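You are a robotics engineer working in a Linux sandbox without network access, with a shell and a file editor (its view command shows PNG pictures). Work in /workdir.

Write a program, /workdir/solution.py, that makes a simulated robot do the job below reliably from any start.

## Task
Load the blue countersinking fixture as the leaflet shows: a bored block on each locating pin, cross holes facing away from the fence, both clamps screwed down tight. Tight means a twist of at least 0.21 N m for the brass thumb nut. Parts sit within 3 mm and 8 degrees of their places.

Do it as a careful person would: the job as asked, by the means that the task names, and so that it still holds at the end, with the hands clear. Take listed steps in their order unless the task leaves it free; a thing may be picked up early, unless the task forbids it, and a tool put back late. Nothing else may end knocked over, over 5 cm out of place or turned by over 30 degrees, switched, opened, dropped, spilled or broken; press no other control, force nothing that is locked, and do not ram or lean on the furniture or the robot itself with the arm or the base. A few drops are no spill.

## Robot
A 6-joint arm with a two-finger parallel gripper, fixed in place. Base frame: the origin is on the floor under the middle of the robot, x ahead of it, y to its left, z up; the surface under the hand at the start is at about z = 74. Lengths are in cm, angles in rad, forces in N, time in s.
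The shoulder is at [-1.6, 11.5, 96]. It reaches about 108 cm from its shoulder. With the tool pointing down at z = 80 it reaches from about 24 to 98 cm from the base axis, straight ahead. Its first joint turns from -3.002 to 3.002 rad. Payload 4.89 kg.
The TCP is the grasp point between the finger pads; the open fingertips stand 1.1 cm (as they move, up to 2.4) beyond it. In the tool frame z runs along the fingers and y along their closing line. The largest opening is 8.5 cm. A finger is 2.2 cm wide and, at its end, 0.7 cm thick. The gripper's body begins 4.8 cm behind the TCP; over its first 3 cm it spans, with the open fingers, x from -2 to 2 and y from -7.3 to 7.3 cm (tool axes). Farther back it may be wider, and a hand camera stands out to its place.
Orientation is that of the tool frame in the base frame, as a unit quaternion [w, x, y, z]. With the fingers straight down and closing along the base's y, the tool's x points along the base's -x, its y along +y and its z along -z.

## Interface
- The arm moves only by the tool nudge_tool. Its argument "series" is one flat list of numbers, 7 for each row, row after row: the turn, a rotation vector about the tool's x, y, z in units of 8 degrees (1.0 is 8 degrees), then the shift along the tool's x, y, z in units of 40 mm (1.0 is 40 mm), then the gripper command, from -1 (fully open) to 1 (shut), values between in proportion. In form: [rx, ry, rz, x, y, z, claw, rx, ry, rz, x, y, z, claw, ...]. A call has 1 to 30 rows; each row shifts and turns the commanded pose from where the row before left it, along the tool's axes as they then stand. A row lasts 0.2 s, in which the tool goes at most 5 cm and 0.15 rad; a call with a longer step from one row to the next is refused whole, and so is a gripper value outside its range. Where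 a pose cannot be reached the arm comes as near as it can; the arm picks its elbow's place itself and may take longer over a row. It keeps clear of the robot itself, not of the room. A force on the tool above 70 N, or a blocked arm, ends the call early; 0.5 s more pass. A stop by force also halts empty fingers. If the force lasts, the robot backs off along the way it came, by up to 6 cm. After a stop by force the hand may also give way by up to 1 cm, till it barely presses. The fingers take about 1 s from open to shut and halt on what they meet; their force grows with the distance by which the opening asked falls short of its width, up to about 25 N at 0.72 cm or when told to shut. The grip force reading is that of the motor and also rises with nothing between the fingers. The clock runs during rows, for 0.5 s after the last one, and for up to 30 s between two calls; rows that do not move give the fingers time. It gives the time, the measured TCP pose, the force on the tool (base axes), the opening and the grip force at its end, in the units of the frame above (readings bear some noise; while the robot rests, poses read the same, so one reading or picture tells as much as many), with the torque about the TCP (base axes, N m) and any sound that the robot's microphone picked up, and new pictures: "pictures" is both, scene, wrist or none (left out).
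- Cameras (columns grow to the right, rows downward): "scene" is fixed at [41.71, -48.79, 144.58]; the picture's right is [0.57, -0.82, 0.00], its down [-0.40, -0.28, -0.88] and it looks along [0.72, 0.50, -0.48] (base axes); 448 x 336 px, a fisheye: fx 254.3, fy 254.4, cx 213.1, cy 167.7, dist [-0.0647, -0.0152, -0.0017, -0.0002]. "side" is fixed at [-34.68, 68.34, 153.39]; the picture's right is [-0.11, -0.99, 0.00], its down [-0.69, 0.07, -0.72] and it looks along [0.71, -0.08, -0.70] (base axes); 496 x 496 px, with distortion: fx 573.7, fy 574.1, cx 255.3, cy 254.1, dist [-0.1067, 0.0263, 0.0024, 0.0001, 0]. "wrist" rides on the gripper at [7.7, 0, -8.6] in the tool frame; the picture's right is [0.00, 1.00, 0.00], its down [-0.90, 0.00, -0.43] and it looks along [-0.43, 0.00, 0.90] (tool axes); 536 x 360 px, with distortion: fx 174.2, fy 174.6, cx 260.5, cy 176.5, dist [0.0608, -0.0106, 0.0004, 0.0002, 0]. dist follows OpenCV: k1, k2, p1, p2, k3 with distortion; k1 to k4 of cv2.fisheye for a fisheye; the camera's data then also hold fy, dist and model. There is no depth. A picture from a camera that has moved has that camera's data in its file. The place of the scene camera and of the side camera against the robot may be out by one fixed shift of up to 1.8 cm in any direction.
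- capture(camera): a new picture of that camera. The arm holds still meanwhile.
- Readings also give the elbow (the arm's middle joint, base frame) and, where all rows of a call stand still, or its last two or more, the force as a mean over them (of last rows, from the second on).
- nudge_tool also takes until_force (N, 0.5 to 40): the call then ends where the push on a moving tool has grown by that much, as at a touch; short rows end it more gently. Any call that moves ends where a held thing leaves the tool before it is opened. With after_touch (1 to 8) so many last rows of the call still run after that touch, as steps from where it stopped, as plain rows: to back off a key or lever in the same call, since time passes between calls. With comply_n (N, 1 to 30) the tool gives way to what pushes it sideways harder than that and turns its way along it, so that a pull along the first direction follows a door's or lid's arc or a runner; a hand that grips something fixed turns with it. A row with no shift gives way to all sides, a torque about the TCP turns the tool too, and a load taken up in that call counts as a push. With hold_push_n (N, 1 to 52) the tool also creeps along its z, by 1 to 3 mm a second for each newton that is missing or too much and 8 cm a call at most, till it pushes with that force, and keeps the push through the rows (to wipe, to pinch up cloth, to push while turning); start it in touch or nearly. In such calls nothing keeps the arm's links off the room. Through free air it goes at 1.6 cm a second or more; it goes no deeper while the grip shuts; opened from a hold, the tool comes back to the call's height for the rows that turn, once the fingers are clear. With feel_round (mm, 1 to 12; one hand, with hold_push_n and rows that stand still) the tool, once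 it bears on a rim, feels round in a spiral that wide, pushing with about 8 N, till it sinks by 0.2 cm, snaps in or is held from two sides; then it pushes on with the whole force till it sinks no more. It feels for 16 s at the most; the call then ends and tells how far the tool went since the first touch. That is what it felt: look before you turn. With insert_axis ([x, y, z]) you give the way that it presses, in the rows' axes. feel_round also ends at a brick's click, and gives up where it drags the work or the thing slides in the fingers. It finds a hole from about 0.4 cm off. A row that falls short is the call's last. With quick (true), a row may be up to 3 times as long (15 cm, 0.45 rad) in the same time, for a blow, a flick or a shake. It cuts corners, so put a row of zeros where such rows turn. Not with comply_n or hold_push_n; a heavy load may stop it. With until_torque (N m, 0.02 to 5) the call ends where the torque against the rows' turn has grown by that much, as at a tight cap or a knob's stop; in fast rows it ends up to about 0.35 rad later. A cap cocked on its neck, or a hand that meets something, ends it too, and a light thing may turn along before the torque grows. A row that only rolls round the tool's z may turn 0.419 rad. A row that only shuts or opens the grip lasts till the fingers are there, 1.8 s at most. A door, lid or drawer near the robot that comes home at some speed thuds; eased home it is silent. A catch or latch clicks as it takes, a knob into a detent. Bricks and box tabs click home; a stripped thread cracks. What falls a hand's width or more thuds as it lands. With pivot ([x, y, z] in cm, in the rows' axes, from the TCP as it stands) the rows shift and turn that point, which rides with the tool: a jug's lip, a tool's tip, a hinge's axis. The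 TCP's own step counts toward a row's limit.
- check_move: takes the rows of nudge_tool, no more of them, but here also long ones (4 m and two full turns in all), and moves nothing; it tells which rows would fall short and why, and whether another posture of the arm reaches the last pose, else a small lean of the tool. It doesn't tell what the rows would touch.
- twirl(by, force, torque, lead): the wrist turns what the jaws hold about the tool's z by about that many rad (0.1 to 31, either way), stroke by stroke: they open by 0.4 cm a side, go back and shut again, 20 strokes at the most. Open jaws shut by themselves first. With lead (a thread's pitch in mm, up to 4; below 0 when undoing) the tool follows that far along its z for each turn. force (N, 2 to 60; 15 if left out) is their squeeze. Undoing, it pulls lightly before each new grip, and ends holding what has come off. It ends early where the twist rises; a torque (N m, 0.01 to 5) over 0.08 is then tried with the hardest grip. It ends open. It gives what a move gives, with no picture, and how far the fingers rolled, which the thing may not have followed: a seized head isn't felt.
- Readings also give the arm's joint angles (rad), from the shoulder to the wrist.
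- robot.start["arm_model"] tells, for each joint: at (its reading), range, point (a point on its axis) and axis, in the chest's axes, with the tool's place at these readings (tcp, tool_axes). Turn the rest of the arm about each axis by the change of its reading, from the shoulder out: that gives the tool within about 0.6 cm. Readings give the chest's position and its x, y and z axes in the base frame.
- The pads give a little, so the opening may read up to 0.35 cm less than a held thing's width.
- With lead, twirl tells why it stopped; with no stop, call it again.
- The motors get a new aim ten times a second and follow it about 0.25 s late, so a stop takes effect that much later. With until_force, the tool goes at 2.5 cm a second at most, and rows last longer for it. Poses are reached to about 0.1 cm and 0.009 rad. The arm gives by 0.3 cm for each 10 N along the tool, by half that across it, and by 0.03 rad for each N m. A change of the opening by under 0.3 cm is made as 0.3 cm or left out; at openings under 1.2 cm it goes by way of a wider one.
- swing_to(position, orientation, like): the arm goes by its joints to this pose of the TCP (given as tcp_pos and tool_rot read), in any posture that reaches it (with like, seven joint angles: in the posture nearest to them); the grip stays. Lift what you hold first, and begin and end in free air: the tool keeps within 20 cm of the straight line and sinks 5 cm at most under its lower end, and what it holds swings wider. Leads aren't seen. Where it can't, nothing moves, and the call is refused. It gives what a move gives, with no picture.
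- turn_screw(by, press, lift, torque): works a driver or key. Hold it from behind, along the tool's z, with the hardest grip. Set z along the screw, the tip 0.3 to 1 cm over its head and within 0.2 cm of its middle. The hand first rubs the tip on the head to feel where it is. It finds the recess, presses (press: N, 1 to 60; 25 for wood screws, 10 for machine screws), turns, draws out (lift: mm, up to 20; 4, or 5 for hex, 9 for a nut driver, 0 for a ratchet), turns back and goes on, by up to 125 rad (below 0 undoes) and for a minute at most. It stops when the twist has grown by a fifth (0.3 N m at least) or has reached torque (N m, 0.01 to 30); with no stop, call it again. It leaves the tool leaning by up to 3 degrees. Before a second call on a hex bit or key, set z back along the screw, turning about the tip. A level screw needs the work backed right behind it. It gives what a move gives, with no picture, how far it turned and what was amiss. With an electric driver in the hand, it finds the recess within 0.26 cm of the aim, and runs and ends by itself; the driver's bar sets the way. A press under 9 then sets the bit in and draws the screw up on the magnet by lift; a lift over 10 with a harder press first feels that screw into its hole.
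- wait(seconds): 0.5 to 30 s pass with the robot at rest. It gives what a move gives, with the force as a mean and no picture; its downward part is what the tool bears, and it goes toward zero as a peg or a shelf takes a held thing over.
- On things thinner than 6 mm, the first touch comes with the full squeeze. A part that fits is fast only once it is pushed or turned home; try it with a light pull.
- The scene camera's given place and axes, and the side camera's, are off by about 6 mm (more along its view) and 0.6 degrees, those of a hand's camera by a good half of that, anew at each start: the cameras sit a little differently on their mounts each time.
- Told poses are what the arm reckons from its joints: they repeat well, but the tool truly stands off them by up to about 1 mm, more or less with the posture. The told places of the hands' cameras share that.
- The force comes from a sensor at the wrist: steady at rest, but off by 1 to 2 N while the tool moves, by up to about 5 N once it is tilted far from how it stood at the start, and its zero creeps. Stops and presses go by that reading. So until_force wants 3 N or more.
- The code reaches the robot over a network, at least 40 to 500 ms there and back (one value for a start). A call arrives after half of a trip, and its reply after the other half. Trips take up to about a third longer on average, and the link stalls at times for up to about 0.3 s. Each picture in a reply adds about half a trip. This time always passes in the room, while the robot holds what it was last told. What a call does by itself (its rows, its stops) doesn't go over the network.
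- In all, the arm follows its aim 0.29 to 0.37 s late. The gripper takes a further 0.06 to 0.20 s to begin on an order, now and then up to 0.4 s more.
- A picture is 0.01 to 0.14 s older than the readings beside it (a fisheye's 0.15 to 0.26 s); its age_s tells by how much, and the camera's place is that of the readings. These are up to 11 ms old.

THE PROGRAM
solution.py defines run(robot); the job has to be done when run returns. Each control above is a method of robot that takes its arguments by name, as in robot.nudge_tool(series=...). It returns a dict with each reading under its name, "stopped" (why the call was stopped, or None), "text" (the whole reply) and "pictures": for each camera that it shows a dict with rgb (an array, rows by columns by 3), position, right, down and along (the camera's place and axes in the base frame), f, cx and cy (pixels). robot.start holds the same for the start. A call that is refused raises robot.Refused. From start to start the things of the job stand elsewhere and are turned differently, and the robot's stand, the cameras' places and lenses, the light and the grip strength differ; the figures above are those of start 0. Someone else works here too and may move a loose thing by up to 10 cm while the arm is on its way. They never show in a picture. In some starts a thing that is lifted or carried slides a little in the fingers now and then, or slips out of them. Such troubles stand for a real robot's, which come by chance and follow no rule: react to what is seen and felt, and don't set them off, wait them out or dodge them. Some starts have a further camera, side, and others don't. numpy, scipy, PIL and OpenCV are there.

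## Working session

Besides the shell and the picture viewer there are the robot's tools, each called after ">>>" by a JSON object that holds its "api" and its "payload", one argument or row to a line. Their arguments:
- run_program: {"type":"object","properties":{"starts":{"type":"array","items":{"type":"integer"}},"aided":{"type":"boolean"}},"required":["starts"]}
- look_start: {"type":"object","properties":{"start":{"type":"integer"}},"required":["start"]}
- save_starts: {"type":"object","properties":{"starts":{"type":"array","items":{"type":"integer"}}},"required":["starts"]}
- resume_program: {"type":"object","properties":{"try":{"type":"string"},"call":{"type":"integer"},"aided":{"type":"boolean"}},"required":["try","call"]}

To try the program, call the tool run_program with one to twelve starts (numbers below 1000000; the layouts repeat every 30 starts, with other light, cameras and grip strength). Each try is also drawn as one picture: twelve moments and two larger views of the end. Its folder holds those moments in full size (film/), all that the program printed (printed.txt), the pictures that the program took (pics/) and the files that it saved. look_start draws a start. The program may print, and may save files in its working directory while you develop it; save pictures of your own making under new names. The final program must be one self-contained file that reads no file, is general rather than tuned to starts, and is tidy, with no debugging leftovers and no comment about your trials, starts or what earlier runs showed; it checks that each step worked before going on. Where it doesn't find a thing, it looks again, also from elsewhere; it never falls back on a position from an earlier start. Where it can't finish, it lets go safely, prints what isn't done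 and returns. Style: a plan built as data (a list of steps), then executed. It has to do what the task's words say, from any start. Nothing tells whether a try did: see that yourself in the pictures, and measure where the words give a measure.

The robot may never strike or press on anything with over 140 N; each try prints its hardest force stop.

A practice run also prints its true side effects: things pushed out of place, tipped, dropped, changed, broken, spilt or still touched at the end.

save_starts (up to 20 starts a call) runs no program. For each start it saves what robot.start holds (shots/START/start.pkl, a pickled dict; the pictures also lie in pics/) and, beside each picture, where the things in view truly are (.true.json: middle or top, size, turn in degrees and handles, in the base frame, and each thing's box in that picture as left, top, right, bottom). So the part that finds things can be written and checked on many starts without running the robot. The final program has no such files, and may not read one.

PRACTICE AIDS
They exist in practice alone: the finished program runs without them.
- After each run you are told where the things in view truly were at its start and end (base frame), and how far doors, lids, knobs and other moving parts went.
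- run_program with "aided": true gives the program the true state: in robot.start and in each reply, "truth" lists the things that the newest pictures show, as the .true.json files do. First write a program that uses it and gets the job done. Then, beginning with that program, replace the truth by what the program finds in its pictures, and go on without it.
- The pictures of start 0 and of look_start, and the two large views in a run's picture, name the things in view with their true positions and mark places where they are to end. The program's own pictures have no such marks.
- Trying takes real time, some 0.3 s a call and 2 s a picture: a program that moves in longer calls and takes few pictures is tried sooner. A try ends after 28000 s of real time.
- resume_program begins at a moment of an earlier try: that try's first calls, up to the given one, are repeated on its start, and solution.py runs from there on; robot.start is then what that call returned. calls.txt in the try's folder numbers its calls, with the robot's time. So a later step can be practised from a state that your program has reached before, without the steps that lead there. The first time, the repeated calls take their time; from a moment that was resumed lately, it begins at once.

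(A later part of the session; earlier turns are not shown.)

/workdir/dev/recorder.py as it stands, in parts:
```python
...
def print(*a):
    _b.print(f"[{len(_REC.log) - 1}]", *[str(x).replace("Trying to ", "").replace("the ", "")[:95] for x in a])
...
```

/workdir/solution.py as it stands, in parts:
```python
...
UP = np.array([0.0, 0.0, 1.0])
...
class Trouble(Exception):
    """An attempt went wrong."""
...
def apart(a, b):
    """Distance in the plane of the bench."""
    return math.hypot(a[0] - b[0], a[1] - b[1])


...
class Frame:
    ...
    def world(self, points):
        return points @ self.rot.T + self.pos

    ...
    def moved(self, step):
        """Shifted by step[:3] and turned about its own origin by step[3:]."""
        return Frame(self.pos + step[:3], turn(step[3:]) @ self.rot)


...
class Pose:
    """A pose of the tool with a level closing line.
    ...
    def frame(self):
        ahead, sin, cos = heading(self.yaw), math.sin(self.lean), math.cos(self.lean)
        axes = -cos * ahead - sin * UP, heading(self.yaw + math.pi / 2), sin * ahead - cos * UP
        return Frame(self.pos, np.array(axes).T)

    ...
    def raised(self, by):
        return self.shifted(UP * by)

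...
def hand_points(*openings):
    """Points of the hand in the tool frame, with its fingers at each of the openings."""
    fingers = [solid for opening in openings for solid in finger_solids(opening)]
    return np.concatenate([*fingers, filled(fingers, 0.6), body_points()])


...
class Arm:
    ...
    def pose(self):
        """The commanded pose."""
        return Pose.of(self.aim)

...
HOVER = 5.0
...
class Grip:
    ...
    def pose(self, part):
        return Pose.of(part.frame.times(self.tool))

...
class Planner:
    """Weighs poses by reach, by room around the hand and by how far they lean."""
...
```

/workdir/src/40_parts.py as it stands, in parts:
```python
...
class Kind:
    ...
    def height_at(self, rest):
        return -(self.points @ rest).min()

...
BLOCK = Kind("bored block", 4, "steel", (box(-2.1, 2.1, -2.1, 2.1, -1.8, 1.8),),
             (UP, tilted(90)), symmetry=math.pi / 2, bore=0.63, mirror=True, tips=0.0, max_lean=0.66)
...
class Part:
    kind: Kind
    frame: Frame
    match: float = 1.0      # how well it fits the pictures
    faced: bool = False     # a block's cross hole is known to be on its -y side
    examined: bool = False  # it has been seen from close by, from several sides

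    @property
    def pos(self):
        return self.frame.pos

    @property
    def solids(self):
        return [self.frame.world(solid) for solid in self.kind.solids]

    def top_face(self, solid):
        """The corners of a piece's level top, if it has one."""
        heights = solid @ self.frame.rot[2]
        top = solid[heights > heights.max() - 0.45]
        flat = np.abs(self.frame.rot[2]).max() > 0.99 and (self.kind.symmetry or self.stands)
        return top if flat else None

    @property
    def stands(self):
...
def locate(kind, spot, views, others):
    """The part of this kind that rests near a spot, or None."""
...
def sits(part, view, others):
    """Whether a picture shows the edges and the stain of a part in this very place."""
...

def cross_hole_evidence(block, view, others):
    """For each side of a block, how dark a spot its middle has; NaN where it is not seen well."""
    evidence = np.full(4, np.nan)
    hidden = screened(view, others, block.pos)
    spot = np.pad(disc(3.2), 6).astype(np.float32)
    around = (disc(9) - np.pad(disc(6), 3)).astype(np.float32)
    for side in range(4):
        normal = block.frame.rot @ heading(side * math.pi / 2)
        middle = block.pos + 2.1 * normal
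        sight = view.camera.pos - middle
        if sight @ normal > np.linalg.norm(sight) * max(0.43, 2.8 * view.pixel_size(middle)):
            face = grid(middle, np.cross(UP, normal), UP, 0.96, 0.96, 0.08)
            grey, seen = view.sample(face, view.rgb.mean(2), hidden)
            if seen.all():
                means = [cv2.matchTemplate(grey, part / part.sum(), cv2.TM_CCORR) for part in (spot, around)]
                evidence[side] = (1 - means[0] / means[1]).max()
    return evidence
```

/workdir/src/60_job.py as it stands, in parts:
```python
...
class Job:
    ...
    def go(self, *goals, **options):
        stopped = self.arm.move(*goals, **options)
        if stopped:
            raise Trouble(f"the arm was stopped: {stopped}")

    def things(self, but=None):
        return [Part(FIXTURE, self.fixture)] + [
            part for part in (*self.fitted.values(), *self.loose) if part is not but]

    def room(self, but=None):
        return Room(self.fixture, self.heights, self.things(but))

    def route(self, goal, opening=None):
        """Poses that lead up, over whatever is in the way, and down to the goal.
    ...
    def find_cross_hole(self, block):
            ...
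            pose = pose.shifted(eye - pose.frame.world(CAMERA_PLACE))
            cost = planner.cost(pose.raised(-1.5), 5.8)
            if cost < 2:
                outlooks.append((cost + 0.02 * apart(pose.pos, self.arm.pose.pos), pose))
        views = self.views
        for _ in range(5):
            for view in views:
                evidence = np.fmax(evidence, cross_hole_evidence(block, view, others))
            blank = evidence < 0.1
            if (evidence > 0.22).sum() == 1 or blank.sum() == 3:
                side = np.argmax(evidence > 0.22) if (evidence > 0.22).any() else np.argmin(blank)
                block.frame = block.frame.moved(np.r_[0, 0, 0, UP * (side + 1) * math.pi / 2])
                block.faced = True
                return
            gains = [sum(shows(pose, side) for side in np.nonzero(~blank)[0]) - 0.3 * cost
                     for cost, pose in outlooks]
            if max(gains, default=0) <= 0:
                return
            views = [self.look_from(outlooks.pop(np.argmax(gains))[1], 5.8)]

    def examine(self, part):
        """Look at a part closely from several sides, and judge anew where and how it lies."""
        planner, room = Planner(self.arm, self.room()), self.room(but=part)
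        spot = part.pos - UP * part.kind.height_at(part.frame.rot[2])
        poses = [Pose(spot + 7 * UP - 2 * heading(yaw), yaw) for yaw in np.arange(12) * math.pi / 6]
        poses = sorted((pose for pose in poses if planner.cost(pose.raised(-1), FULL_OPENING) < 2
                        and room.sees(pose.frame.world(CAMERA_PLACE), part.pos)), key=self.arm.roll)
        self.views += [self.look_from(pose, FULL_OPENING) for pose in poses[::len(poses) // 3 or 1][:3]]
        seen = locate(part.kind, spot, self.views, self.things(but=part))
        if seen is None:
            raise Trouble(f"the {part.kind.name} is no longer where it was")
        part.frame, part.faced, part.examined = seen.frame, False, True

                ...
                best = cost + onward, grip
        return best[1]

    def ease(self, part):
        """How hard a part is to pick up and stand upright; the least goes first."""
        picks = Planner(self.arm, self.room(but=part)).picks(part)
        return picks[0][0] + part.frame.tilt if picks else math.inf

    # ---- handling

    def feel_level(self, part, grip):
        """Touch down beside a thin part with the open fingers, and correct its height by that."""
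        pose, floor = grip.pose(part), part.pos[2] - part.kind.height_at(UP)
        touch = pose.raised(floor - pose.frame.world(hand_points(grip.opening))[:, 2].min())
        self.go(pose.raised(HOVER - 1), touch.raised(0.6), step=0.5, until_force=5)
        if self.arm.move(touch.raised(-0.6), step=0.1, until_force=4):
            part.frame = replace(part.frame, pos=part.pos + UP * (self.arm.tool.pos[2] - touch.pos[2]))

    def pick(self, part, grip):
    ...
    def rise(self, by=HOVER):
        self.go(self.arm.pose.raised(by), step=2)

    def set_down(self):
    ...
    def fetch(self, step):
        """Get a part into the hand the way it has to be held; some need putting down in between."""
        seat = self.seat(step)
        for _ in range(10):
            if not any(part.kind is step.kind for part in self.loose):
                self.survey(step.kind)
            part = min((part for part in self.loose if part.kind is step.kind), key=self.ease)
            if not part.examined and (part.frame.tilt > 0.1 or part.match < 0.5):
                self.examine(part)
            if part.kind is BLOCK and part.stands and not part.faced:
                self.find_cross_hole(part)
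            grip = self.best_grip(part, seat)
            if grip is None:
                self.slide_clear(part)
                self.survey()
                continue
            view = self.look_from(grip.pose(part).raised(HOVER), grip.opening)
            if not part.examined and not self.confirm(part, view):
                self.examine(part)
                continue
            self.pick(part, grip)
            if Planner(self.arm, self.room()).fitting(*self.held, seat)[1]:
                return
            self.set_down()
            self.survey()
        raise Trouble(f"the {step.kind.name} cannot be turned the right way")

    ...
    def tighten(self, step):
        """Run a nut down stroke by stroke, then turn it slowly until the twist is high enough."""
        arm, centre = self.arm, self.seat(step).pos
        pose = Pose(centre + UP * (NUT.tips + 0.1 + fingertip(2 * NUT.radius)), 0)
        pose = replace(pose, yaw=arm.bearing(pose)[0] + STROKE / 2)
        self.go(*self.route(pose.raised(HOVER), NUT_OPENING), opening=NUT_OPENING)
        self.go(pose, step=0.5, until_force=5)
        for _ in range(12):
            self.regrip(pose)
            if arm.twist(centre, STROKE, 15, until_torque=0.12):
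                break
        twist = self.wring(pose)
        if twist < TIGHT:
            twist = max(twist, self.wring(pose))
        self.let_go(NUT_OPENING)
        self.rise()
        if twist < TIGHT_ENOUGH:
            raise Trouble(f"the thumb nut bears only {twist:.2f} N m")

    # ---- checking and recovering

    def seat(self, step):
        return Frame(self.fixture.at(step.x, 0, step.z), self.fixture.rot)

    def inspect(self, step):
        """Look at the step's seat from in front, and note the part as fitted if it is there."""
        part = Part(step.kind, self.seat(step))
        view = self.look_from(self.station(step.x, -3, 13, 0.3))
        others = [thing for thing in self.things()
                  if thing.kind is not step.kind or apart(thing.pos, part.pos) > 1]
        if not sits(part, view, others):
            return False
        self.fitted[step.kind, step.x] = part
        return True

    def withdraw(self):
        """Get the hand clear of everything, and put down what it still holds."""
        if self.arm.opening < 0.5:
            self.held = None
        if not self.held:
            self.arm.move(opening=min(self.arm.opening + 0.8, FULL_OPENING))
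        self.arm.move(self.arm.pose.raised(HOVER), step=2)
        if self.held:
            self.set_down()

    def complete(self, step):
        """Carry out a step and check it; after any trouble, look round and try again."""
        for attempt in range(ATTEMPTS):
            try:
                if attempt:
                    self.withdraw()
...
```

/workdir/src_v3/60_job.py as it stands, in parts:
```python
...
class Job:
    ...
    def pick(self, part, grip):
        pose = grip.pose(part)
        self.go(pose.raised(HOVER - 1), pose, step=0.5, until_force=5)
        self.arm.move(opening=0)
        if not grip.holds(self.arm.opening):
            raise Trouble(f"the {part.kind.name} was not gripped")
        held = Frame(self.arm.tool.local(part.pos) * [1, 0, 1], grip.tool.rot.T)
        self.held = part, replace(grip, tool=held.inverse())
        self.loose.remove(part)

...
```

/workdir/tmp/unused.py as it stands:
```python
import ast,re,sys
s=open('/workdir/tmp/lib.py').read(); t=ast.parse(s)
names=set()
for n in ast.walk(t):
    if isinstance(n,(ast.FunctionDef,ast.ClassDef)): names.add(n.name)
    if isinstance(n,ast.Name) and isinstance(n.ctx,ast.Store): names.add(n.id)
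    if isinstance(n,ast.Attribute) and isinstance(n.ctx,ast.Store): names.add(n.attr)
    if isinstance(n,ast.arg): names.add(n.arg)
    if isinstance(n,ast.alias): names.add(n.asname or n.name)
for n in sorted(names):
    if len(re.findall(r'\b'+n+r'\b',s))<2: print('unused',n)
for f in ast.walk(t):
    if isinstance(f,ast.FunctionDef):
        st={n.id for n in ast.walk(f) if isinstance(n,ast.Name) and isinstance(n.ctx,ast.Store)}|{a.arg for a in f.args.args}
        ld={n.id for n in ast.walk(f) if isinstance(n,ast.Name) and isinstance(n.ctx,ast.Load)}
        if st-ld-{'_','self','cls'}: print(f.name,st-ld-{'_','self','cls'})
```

```bash
cd /workdir; rm -rf src_v5; cp -r src src_v5; python3 - <<'EOF'
p='src/60_job.py'
s=open(p).read()

s=s.replace('''    def ease(self, part):
        """How hard a part is to pick up and stand upright; the least goes first."""
        picks = Planner(self.arm, self.room(but=part)).picks(part)
        return picks[0][0] + part.frame.tilt if picks else math.inf
''','''    def next_part(self, kind, seat):
        """The loose part that lies in the seat's way or, if none does, the easiest to pick up."""
        def rank(part):
            picks = Planner(self.arm, self.room(but=part)).picks(part)
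            in_the_way = apart(part.pos, seat.pos) < 2 * kind.radius + 1 and self.on_fixture(part)
            return not in_the_way, picks[0][0] + part.frame.tilt if picks else math.inf

        return min((part for part in self.loose if part.kind is kind), key=rank)
''')
s=s.replace(" and self.on_fixture(part)"," and part.spot[2] > self.fixture.pos[2] + 1")
s=s.replace('''            part = min((part for part in self.loose if part.kind is step.kind), key=self.ease)
''','''            part = self.next_part(step.kind, seat)
''')

s=s.replace('''        spot = part.pos - UP * part.kind.height_at(part.frame.rot[2])
        poses = [Pose(spot + 7 * UP''','''        poses = [Pose(part.spot + 7 * UP''')
s=s.replace("seen = locate(part.kind, spot, self.views, self.things(but=part))","seen = locate(part.kind, part.spot, self.views, self.things(but=part))")
s=s.replace('''        pose, floor = grip.pose(part), part.pos[2] - part.kind.height_at(UP)
        touch = pose.raised(floor - pose.frame.world(hand_points(grip.opening))[:, 2].min())
''','''        pose = grip.pose(part)
        touch = pose.raised(part.spot[2] - pose.frame.world(hand_points(grip.opening))[:, 2].min())
''')

s=s.replace('''            raise Trouble(f"the thumb nut bears only {twist:.2f} N m")
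''','''            raise Trouble(f"the thumb nut bears only {twist:.2f} N m")
        print(f"The thumb nut at {step.x:+.1f} cm is tightened to {twist:.2f} N m.")
''')

s=s.replace('''        if not sits(part, view, others):
            return False
        self.fitted[step.kind, step.x] = part
        return True
''','''        if not sits(part, view, others):
            return False
        if step.kind is BLOCK and cross_hole_evidence(part, view, others)[FRONT] < BLANK:
            self.take_off(part)
            return False
        self.fitted[step.kind, step.x] = part
        return True

    def take_off(self, part):
        """Lift a part that sits the wrong way round off its seat, and put it back on the bench."""
        picks = Planner(self.arm, self.room()).picks(part)
        if not picks:
            raise Trouble(f"the hand cannot get at the {part.kind.name}")
        grip = picks[0][1]
        self.loose.append(part)
        self.go(*self.route(grip.pose(part).raised(HOVER), grip.opening), opening=grip.opening)
        self.pick(part, grip)
        self.rise()
        self.set_down()
''')
s=s.replace("blank = evidence < 0.1\n","blank = evidence < BLANK\n")
s=s.replace('''            if (evidence > 0.22).sum() == 1 or blank.sum() == 3:
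                side = np.argmax(evidence > 0.22) if (evidence > 0.22).any() else np.argmin(blank)
                block.frame = block.frame.moved(np.r_[0, 0, 0, UP * (side + 1) * math.pi / 2])
''','''            if holed.sum() == 1 or blank.sum() == 3:
                side = np.argmax(holed) if holed.any() else np.argmin(blank)
                block.frame = block.frame.moved(np.r_[0, 0, 0, UP * (side - FRONT) * math.pi / 2])
''')
s=s.replace("blank = evidence < BLANK\n","blank, holed = evidence < BLANK, evidence > HOLED\n")
open(p,'w').write(s)

p='src/40_parts.py'
s=open(p).read()
s=s.replace('''    @property
    def solids(self):
        return [self.frame.world(solid) for solid in self.kind.solids]
''','''    @property
    def spot(self):
        """The point under its middle on the face that it lies on."""
        return self.pos - UP * self.kind.height_at(self.frame.rot[2])

    @property
    def solids(self):
        return [self.frame.world(solid) for solid in self.kind.solids]
''')
s=s.replace('''def cross_hole_evidence(block, view, others):''','''FRONT = 3                 # of a block's sides, counted from +x, the one at -y
BLANK, HOLED = 0.1, 0.22  # the most evidence that a plain side gives, and the least for a sure hole


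def cross_hole_evidence(block, view, others):''')
open(p,'w').write(s)
EOF
sh build.sh; awk 'length>110' src/*.py; python3 tmp/unused.py; diff -r src_v5 src | grep '^[<>]' | cut -c1-125
cat > dev/fault.py <<'EOF'


# ---- practice only: turn two blocks wrongly, once each
_find, _count = Job.find_cross_hole, [0]
def _wrong(self, block):
    _find(self, block)
    _count[0] += 1
    if block.faced and _count[0] in (2, 5):
        block.frame = block.frame.moved(np.r_[0, 0, 0, 0, 0, math.pi * (1 if _count[0] == 2 else 0.5)])
        print("fault injected")
Job.find_cross_hole = _wrong
EOF
cat dev/fault.py >> solution.py
```

```text
1660 tmp/lib.py
            in_the_way = apart(part.pos, seat.pos) < 2 * kind.radius + 1 and part.spot[2] > self.fixture.pos[2] + 1
unused __str__
>     def spot(self):
>         """The point under its middle on the face that it lies on."""
>         return self.pos - UP * self.kind.height_at(self.frame.rot[2])
> 
>     @property
> 
> 
> FRONT = 3                 # of a block's sides, counted from +x, the one at -y
> BLANK, HOLED = 0.1, 0.22  # the most evidence that a plain side gives, and the least for a sure hole
<             blank = evidence < 0.1
<             if (evidence > 0.22).sum() == 1 or blank.sum() == 3:
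<                 side = np.argmax(evidence > 0.22) if (evidence > 0.22).any() else np.argmin(blank)
<                 block.frame = block.frame.moved(np.r_[0, 0, 0, UP * (side + 1) * math.pi / 2])
>             blank, holed = evidence < BLANK, evidence > HOLED
>             if holed.sum() == 1 or blank.sum() == 3:
>                 side = np.argmax(holed) if holed.any() else np.argmin(blank)
>                 block.frame = block.frame.moved(np.r_[0, 0, 0, UP * (side - FRONT) * math.pi / 2])
<         spot = part.pos - UP * part.kind.height_at(part.frame.rot[2])
<         poses = [Pose(spot + 7 * UP - 2 * heading(yaw), yaw) for yaw in np.arange(12) * math.pi / 6]
>         poses = [Pose(part.spot + 7 * UP - 2 * heading(yaw), yaw) for yaw in np.arange(12) * math.pi / 6]
<         seen = locate(part.kind, spot, self.views, self.things(but=part))
>         seen = locate(part.kind, part.spot, self.views, self.things(but=part))
<     def ease(self, part):
<         """How hard a part is to pick up and stand upright; the least goes first."""
<         picks = Planner(self.arm, self.room(but=part)).picks(part)
<         return picks[0][0] + part.frame.tilt if picks else math.inf
>     def next_part(self, kind, seat):
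>         """The loose part that lies in the seat's way or, if none does, the easiest to pick up."""
>         def rank(part):
>             picks = Planner(self.arm, self.room(but=part)).picks(part)
>             in_the_way = apart(part.pos, seat.pos) < 2 * kind.radius + 1 and part.spot[2] > self.fixture.pos[2] + 1
>             return not in_the_way, picks[0][0] + part.frame.tilt if picks else math.inf
> 
>         return min((part for part in self.loose if part.kind is kind), key=rank)
<         pose, floor = grip.pose(part), part.pos[2] - part.kind.height_at(UP)
<         touch = pose.raised(floor - pose.frame.world(hand_points(grip.opening))[:, 2].min())
>         pose = grip.pose(part)
>         touch = pose.raised(part.spot[2] - pose.frame.world(hand_points(grip.opening))[:, 2].min())
<             part = min((part for part in self.loose if part.kind is step.kind), key=self.ease)
>             part = self.next_part(step.kind, seat)
>         print(f"The thumb nut at {step.x:+.1f} cm is tightened to {twist:.2f} N m.")
>         if step.kind is BLOCK and cross_hole_evidence(part, view, others)[FRONT] < BLANK:
>             self.take_off(part)
>             return False
> 
>     def take_off(self, part):
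>         """Lift a part that sits the wrong way round off its seat, and put it back on the bench."""
>         picks = Planner(self.arm, self.room()).picks(part)
>         if not picks:
>             raise Trouble(f"the hand cannot get at the {part.kind.name}")
>         grip = picks[0][1]
>         self.loose.append(part)
>         self.go(*self.route(grip.pose(part).raised(HOVER), grip.opening), opening=grip.opening)
>         self.pick(part, grip)
>         self.rise()
>         self.set_down()
```

>>> {"api": "run_program", "payload": {
  "starts": [124,125,126,127],
  "aided": true
}}

```text
start 124: the program ran to its end; ended at 1000 s after 338 calls; force stops 0; side effects: none; picture: runs/026_start124/film.png
truly, at the start (base frame, cm): locating pin middle [81.3, 51.5, 76.0], turned -81.0 degrees; bored steel block middle [83.6, 44.2, 75.8], turned -65.0 degrees; locating pin middle [66.6, 41.9, 76.0], turned 13.0 degrees; bored steel block middle [71.2, 48.3, 75.8], turned 26.0 degrees; locating pin middle [86.3, 34.2, 76.0], turned 53.0 degrees; bored steel block middle [56.8, 30.8, 75.8], turned 56.0 degrees; locating pin middle [61.3, 42.6, 76.0], turned 86.0 degrees; bored steel block middle [58.0, 56.3, 75.8], turned 5.0 degrees; bridge clamp middle [85.8, 22.0, 75.0], turned -125.0 degrees; bridge clamp middle [67.7, 11.3, 75.0], turned 168.0 degrees; thick washer middle [87.9, 31.7, 74.2], turned 147.0 degrees; brass thumb nut middle [65.4, 2.3, 74.8], turned -66.0 degrees; brass thumb nut middle [87.1, 0.2, 74.8], turned -92.0 degrees; locating pin stand middle [65.7, 27.0, 75.0], turned -90.0 degrees
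truly, at the end (base frame, cm): locating pin middle [78.2, 16.4, 76.7], turned 166.0 degrees; bored steel block middle [78.2, 16.4, 78.8], turned -90.0 degrees; locating pin middle [78.2, 23.2, 76.7], turned 86.0 degrees; bored steel block middle [78.2, 37.6, 78.8], turned -90.0 degrees; locating pin middle [78.2, 37.6, 76.7], turned 127.0 degrees; bored steel block middle [78.2, 23.2, 78.8], turned -89.0 degrees; locating pin middle [78.2, 30.8, 76.7], turned 143.0 degrees; bored steel block middle [78.1, 30.9, 78.8], turned -91.0 degrees; bridge clamp middle [78.2, 19.8, 80.8], turned -90.0 degrees; thick washer middle [78.2, 19.8, 82.0], turned 24.0 degrees; bridge clamp middle [78.2, 34.2, 80.8], turned 90.0 degrees; thick washer middle [78.1, 34.2, 82.0], turned 144.0 degrees; brass thumb nut middle [78.2, 34.2, 83.1], turned 62.0 degrees; brass thumb nut middle [78.2, 19.8, 83.1], turned 30.0 degrees; locating pin stand middle [65.7, 27.0, 75.0], turned -90.0 degrees; fixture leaflet middle [102.7, 26.8, 87.3], turned -94.0 degrees
[50] fit locating pin at +10.6 cm: locating pin is no longer where it was
[81] fault injected
[99] fit bored block at -3.8 cm: bored block is not seen on its seat
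[130] fault injected
[148] fit bored block at +10.6 cm: bored block is not seen on its seat
[283] The thumb nut at -7.2 cm is tightened to 0.40 N m.
[335] The thumb nut at +7.2 cm is tightened to 0.34 N m.
cpu 45

start 125: the program ran to its end; ended at 1154 s after 392 calls; force stops 0; side effects: none; picture: runs/026_start125/film.png
truly, at the start (base frame, cm): locating pin middle [68.6, 48.7, 76.0], turned 39.0 degrees; bored steel block middle [72.3, 54.7, 75.8], turned 169.0 degrees; locating pin middle [85.0, 13.1, 76.0], turned -94.0 degrees; bored steel block middle [83.0, 57.5, 75.8], turned -167.0 degrees; locating pin middle [61.9, 47.6, 76.0], turned -35.0 degrees; bored steel block middle [59.8, 57.6, 75.8], turned 140.0 degrees; locating pin middle [58.2, 40.4, 76.0], turned -94.0 degrees; bored steel block middle [59.2, 30.8, 75.8], turned 12.0 degrees; bridge clamp middle [65.1, 4.7, 75.0], turned -86.0 degrees; thick washer middle [83.6, 20.9, 74.2], turned -31.0 degrees; bridge clamp middle [66.6, 11.9, 75.0], turned -9.0 degrees; thick washer middle [71.7, 31.6, 74.2], turned 139.0 degrees; brass thumb nut middle [98.3, 10.7, 74.8], turned -95.0 degrees; brass thumb nut middle [86.2, 6.7, 74.8], turned -68.0 degrees; steel axle middle [64.2, -31.5, 78.4], turned -90.0 degrees; steel axle middle [64.2, -35.5, 78.4], turned -90.0 degrees
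truly, at the end (base frame, cm): locating pin middle [78.2, 42.6, 76.7], turned 103.0 degrees; bored steel block middle [78.2, 28.2, 78.8], turned -89.0 degrees; locating pin middle [78.2, 35.8, 76.7], turned -6.0 degrees; bored steel block middle [78.2, 21.4, 78.8], turned -89.0 degrees; locating pin middle [78.2, 28.2, 76.7], turned 20.0 degrees; bored steel block middle [78.1, 35.8, 78.8], turned -89.0 degrees; locating pin middle [78.2, 21.4, 76.7], turned -36.0 degrees; bored steel block middle [78.2, 42.6, 78.8], turned -90.0 degrees; bridge clamp middle [78.1, 39.2, 80.8], turned 90.0 degrees; thick washer middle [78.3, 24.8, 82.0], turned -92.0 degrees; bridge clamp middle [78.2, 24.8, 80.8], turned -89.0 degrees; thick washer middle [78.1, 39.2, 82.0], turned -161.0 degrees; brass thumb nut middle [78.2, 24.8, 83.1], turned -35.0 degrees; brass thumb nut middle [78.2, 39.2, 83.1], turned 39.0 degrees; locating pin stand middle [65.7, 32.0, 75.0], turned -90.0 degrees; fixture leaflet middle [101.4, 36.8, 87.3], turned -90.0 degrees
[66] fault injected
[84] fit bored block at -3.8 cm: bored block is not seen on its seat
[115] fault injected
[134] fit bored block at +10.6 cm: bored block is not seen on its seat
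[314] The thumb nut at -7.2 cm is tightened to 0.34 N m.
[389] The thumb nut at +7.2 cm is tightened to 0.34 N m.
cpu 40

start 126: the program ran to its end; ended at 1018 s after 347 calls; force stops 0; side effects: none; picture: runs/026_start126/film.png
truly, at the start (base frame, cm): locating pin middle [12.6, 80.8, 76.0], turned -26.0 degrees; bored steel block middle [25.2, 46.0, 75.8], turned -149.0 degrees; locating pin middle [48.3, 47.1, 76.0], turned -42.0 degrees; bored steel block middle [12.3, 58.8, 75.8], turned -130.0 degrees; locating pin middle [37.0, 77.2, 76.0], turned 162.0 degrees; bored steel block middle [11.2, 68.7, 75.8], turned -154.0 degrees; locating pin middle [39.1, 48.8, 76.0], turned -112.0 degrees; bored steel block middle [16.4, 50.8, 75.8], turned -110.0 degrees; bridge clamp middle [33.4, 47.5, 75.0], turned -52.0 degrees; thick washer middle [50.7, 68.9, 74.2], turned 45.0 degrees; bridge clamp middle [50.0, 76.5, 75.0], turned 78.0 degrees; thick washer middle [49.8, 55.9, 74.2], turned -96.0 degrees; brass thumb nut middle [56.7, 59.6, 74.8], turned -128.0 degrees; brass thumb nut middle [61.3, 67.5, 74.8], turned 5.0 degrees; locating pin stand middle [33.0, 55.7, 75.0], turned 0.0 degrees; black air line middle [-8.9, 55.6, 74.3]
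truly, at the end (base frame, cm): locating pin middle [43.6, 68.2, 76.7], turned 95.0 degrees; bored steel block middle [29.2, 68.2, 78.8], turned 0.0 degrees; locating pin middle [36.8, 68.2, 76.7], turned -74.0 degrees; bored steel block middle [36.8, 68.2, 78.8], turned 0.0 degrees; locating pin middle [22.4, 68.2, 76.7], turned 102.0 degrees; bored steel block middle [43.6, 68.2, 78.8], turned 0.0 degrees; locating pin middle [29.2, 68.2, 76.7], turned -157.0 degrees; bored steel block middle [22.4, 68.2, 78.8], turned 1.0 degrees; bridge clamp middle [40.2, 68.1, 80.8], turned 0.0 degrees; thick washer middle [40.2, 68.1, 82.0], turned 91.0 degrees; bridge clamp middle [25.8, 68.2, 80.8], turned 1.0 degrees; thick washer middle [25.8, 68.2, 82.0], turned -82.0 degrees; brass thumb nut middle [40.2, 68.2, 83.1], turned -27.0 degrees; brass thumb nut middle [25.8, 68.2, 83.1], turned 117.0 degrees; locating pin stand middle [33.0, 55.7, 75.0], turned 0.0 degrees; fixture leaflet middle [32.5, 93.9, 87.3], turned -1.0 degrees
[32] fit locating pin at -3.8 cm: locating pin is no longer where it was
[83] fault injected
[101] fit bored block at -3.8 cm: bored block is not seen on its seat
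[133] fault injected
[153] fit bored block at +10.6 cm: bored block is not seen on its seat
[291] The thumb nut at -7.2 cm is tightened to 0.40 N m.
[344] The thumb nut at +7.2 cm is tightened to 0.34 N m.
cpu 49

start 127: the program ran to its end; ended at 1093 s after 400 calls; force stops 0; side effects: none; picture: runs/026_start127/film.png
truly, at the start (base frame, cm): locating pin middle [33.4, 46.6, 76.0], turned 92.0 degrees; bored steel block middle [7.4, 77.6, 75.8], turned 125.0 degrees; locating pin middle [41.7, 49.4, 76.0], turned 155.0 degrees; bored steel block middle [11.8, 65.0, 75.8], turned 138.0 degrees; locating pin middle [6.3, 63.4, 76.0], turned -133.0 degrees; bored steel block middle [-4.7, 84.6, 75.8], turned 131.0 degrees; locating pin middle [-0.2, 77.9, 76.0], turned -110.0 degrees; bored steel block middle [31.6, 58.2, 75.8], turned 121.0 degrees; bridge clamp middle [14.0, 81.5, 75.0], turned -105.0 degrees; thick washer middle [30.5, 41.3, 74.2], turned 145.0 degrees; bridge clamp middle [26.7, 53.6, 75.0], turned -8.0 degrees; thick washer middle [52.7, 63.0, 74.2], turned -138.0 degrees; brass thumb nut middle [16.9, 59.2, 74.8], turned -35.0 degrees; brass thumb nut middle [33.4, 79.0, 74.8], turned -158.0 degrees; locating pin stand middle [20.3, 65.5, 75.0], turned -45.0 degrees; fixture leaflet middle [49.1, 87.2, 87.3], turned -48.0 degrees
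truly, at the end (base frame, cm): locating pin middle [21.6, 81.9, 76.7], turned -178.0 degrees; bored steel block middle [31.8, 71.7, 78.8], turned -44.0 degrees; locating pin middle [26.4, 77.0, 76.7], turned -119.0 degrees; bored steel block middle [21.6, 81.9, 78.8], turned -45.0 degrees; locating pin middle [36.7, 66.9, 76.7], turned -48.0 degrees; bored steel block middle [26.4, 77.1, 78.8], turned -45.0 degrees; locating pin middle [31.8, 71.7, 76.7], turned -22.0 degrees; bored steel block middle [36.7, 66.9, 78.8], turned -44.0 degrees; bridge clamp middle [34.2, 69.2, 80.8], turned -44.0 degrees; thick washer middle [34.3, 69.4, 82.0], turned 83.0 degrees; bridge clamp middle [24.1, 79.5, 80.8], turned -45.0 degrees; thick washer middle [24.1, 79.5, 82.0], turned -78.0 degrees; brass thumb nut middle [24.0, 79.5, 83.1], turned 63.0 degrees; brass thumb nut middle [34.2, 69.3, 83.1], turned -37.0 degrees; locating pin stand middle [20.3, 65.5, 75.0], turned -45.0 degrees; fixture leaflet middle [49.1, 87.2, 87.3], turned -48.0 degrees
[78] fault injected
[96] fit bored block at -3.8 cm: bored block is not seen on its seat
[126] fault injected
[130] fit bored block at +10.6 cm: arm was stopped: stopped in row 5: held thing left tool; commanded
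[309] The thumb nut at -7.2 cm is tightened to 0.32 N m.
[397] The thumb nut at +7.2 cm is tightened to 0.29 N m.
cpu 38
```

```bash
cd /workdir; python3 - <<'EOF'
p='src/60_job.py'
s=open(p).read()
a=s.index('    def next_part(self, kind, seat):')
b=s.index('    # ---- handling')
s=s[:a]+'''    def turn_of(self, part):
        """What has fallen onto the fixture goes first, then what is easiest to pick up and stand upright."""
        picks = Planner(self.arm, self.room(but=part)).picks(part)
        on_bench = part.spot[2] < self.fixture.pos[2] + 1
        return on_bench, picks[0][0] + part.frame.tilt if picks else math.inf

'''+s[b:]
s=s.replace("turn_of","precedence")
s=s.replace('''            part = self.next_part(step.kind, seat)
''','''            part = min((part for part in self.loose if part.kind is step.kind), key=self.precedence)
''')
s=s.replace('is not seen on its seat','is not seen to sit as it should')
s=s.replace('''and note the part as fitted if it is there."""''','''and note the part as fitted if it sits right."""''')
open(p,'w').write(s)
p='src/30_camera.py'
s=open(p).read()
s=s.replace('trial','guess') if False else s
open(p,'w').write(s)
EOF
sh build.sh; awk 'length>110' src/*.py; python3 tmp/unused.py; tail -5 solution.py
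```

```text
1657 tmp/lib.py
unused __str__
    try:
        _run(_REC)
    finally:
        _pickle.dump(_REC.log, open("rec.pkl", "wb"))
        _b.print("cpu", round(_time.process_time()))
```

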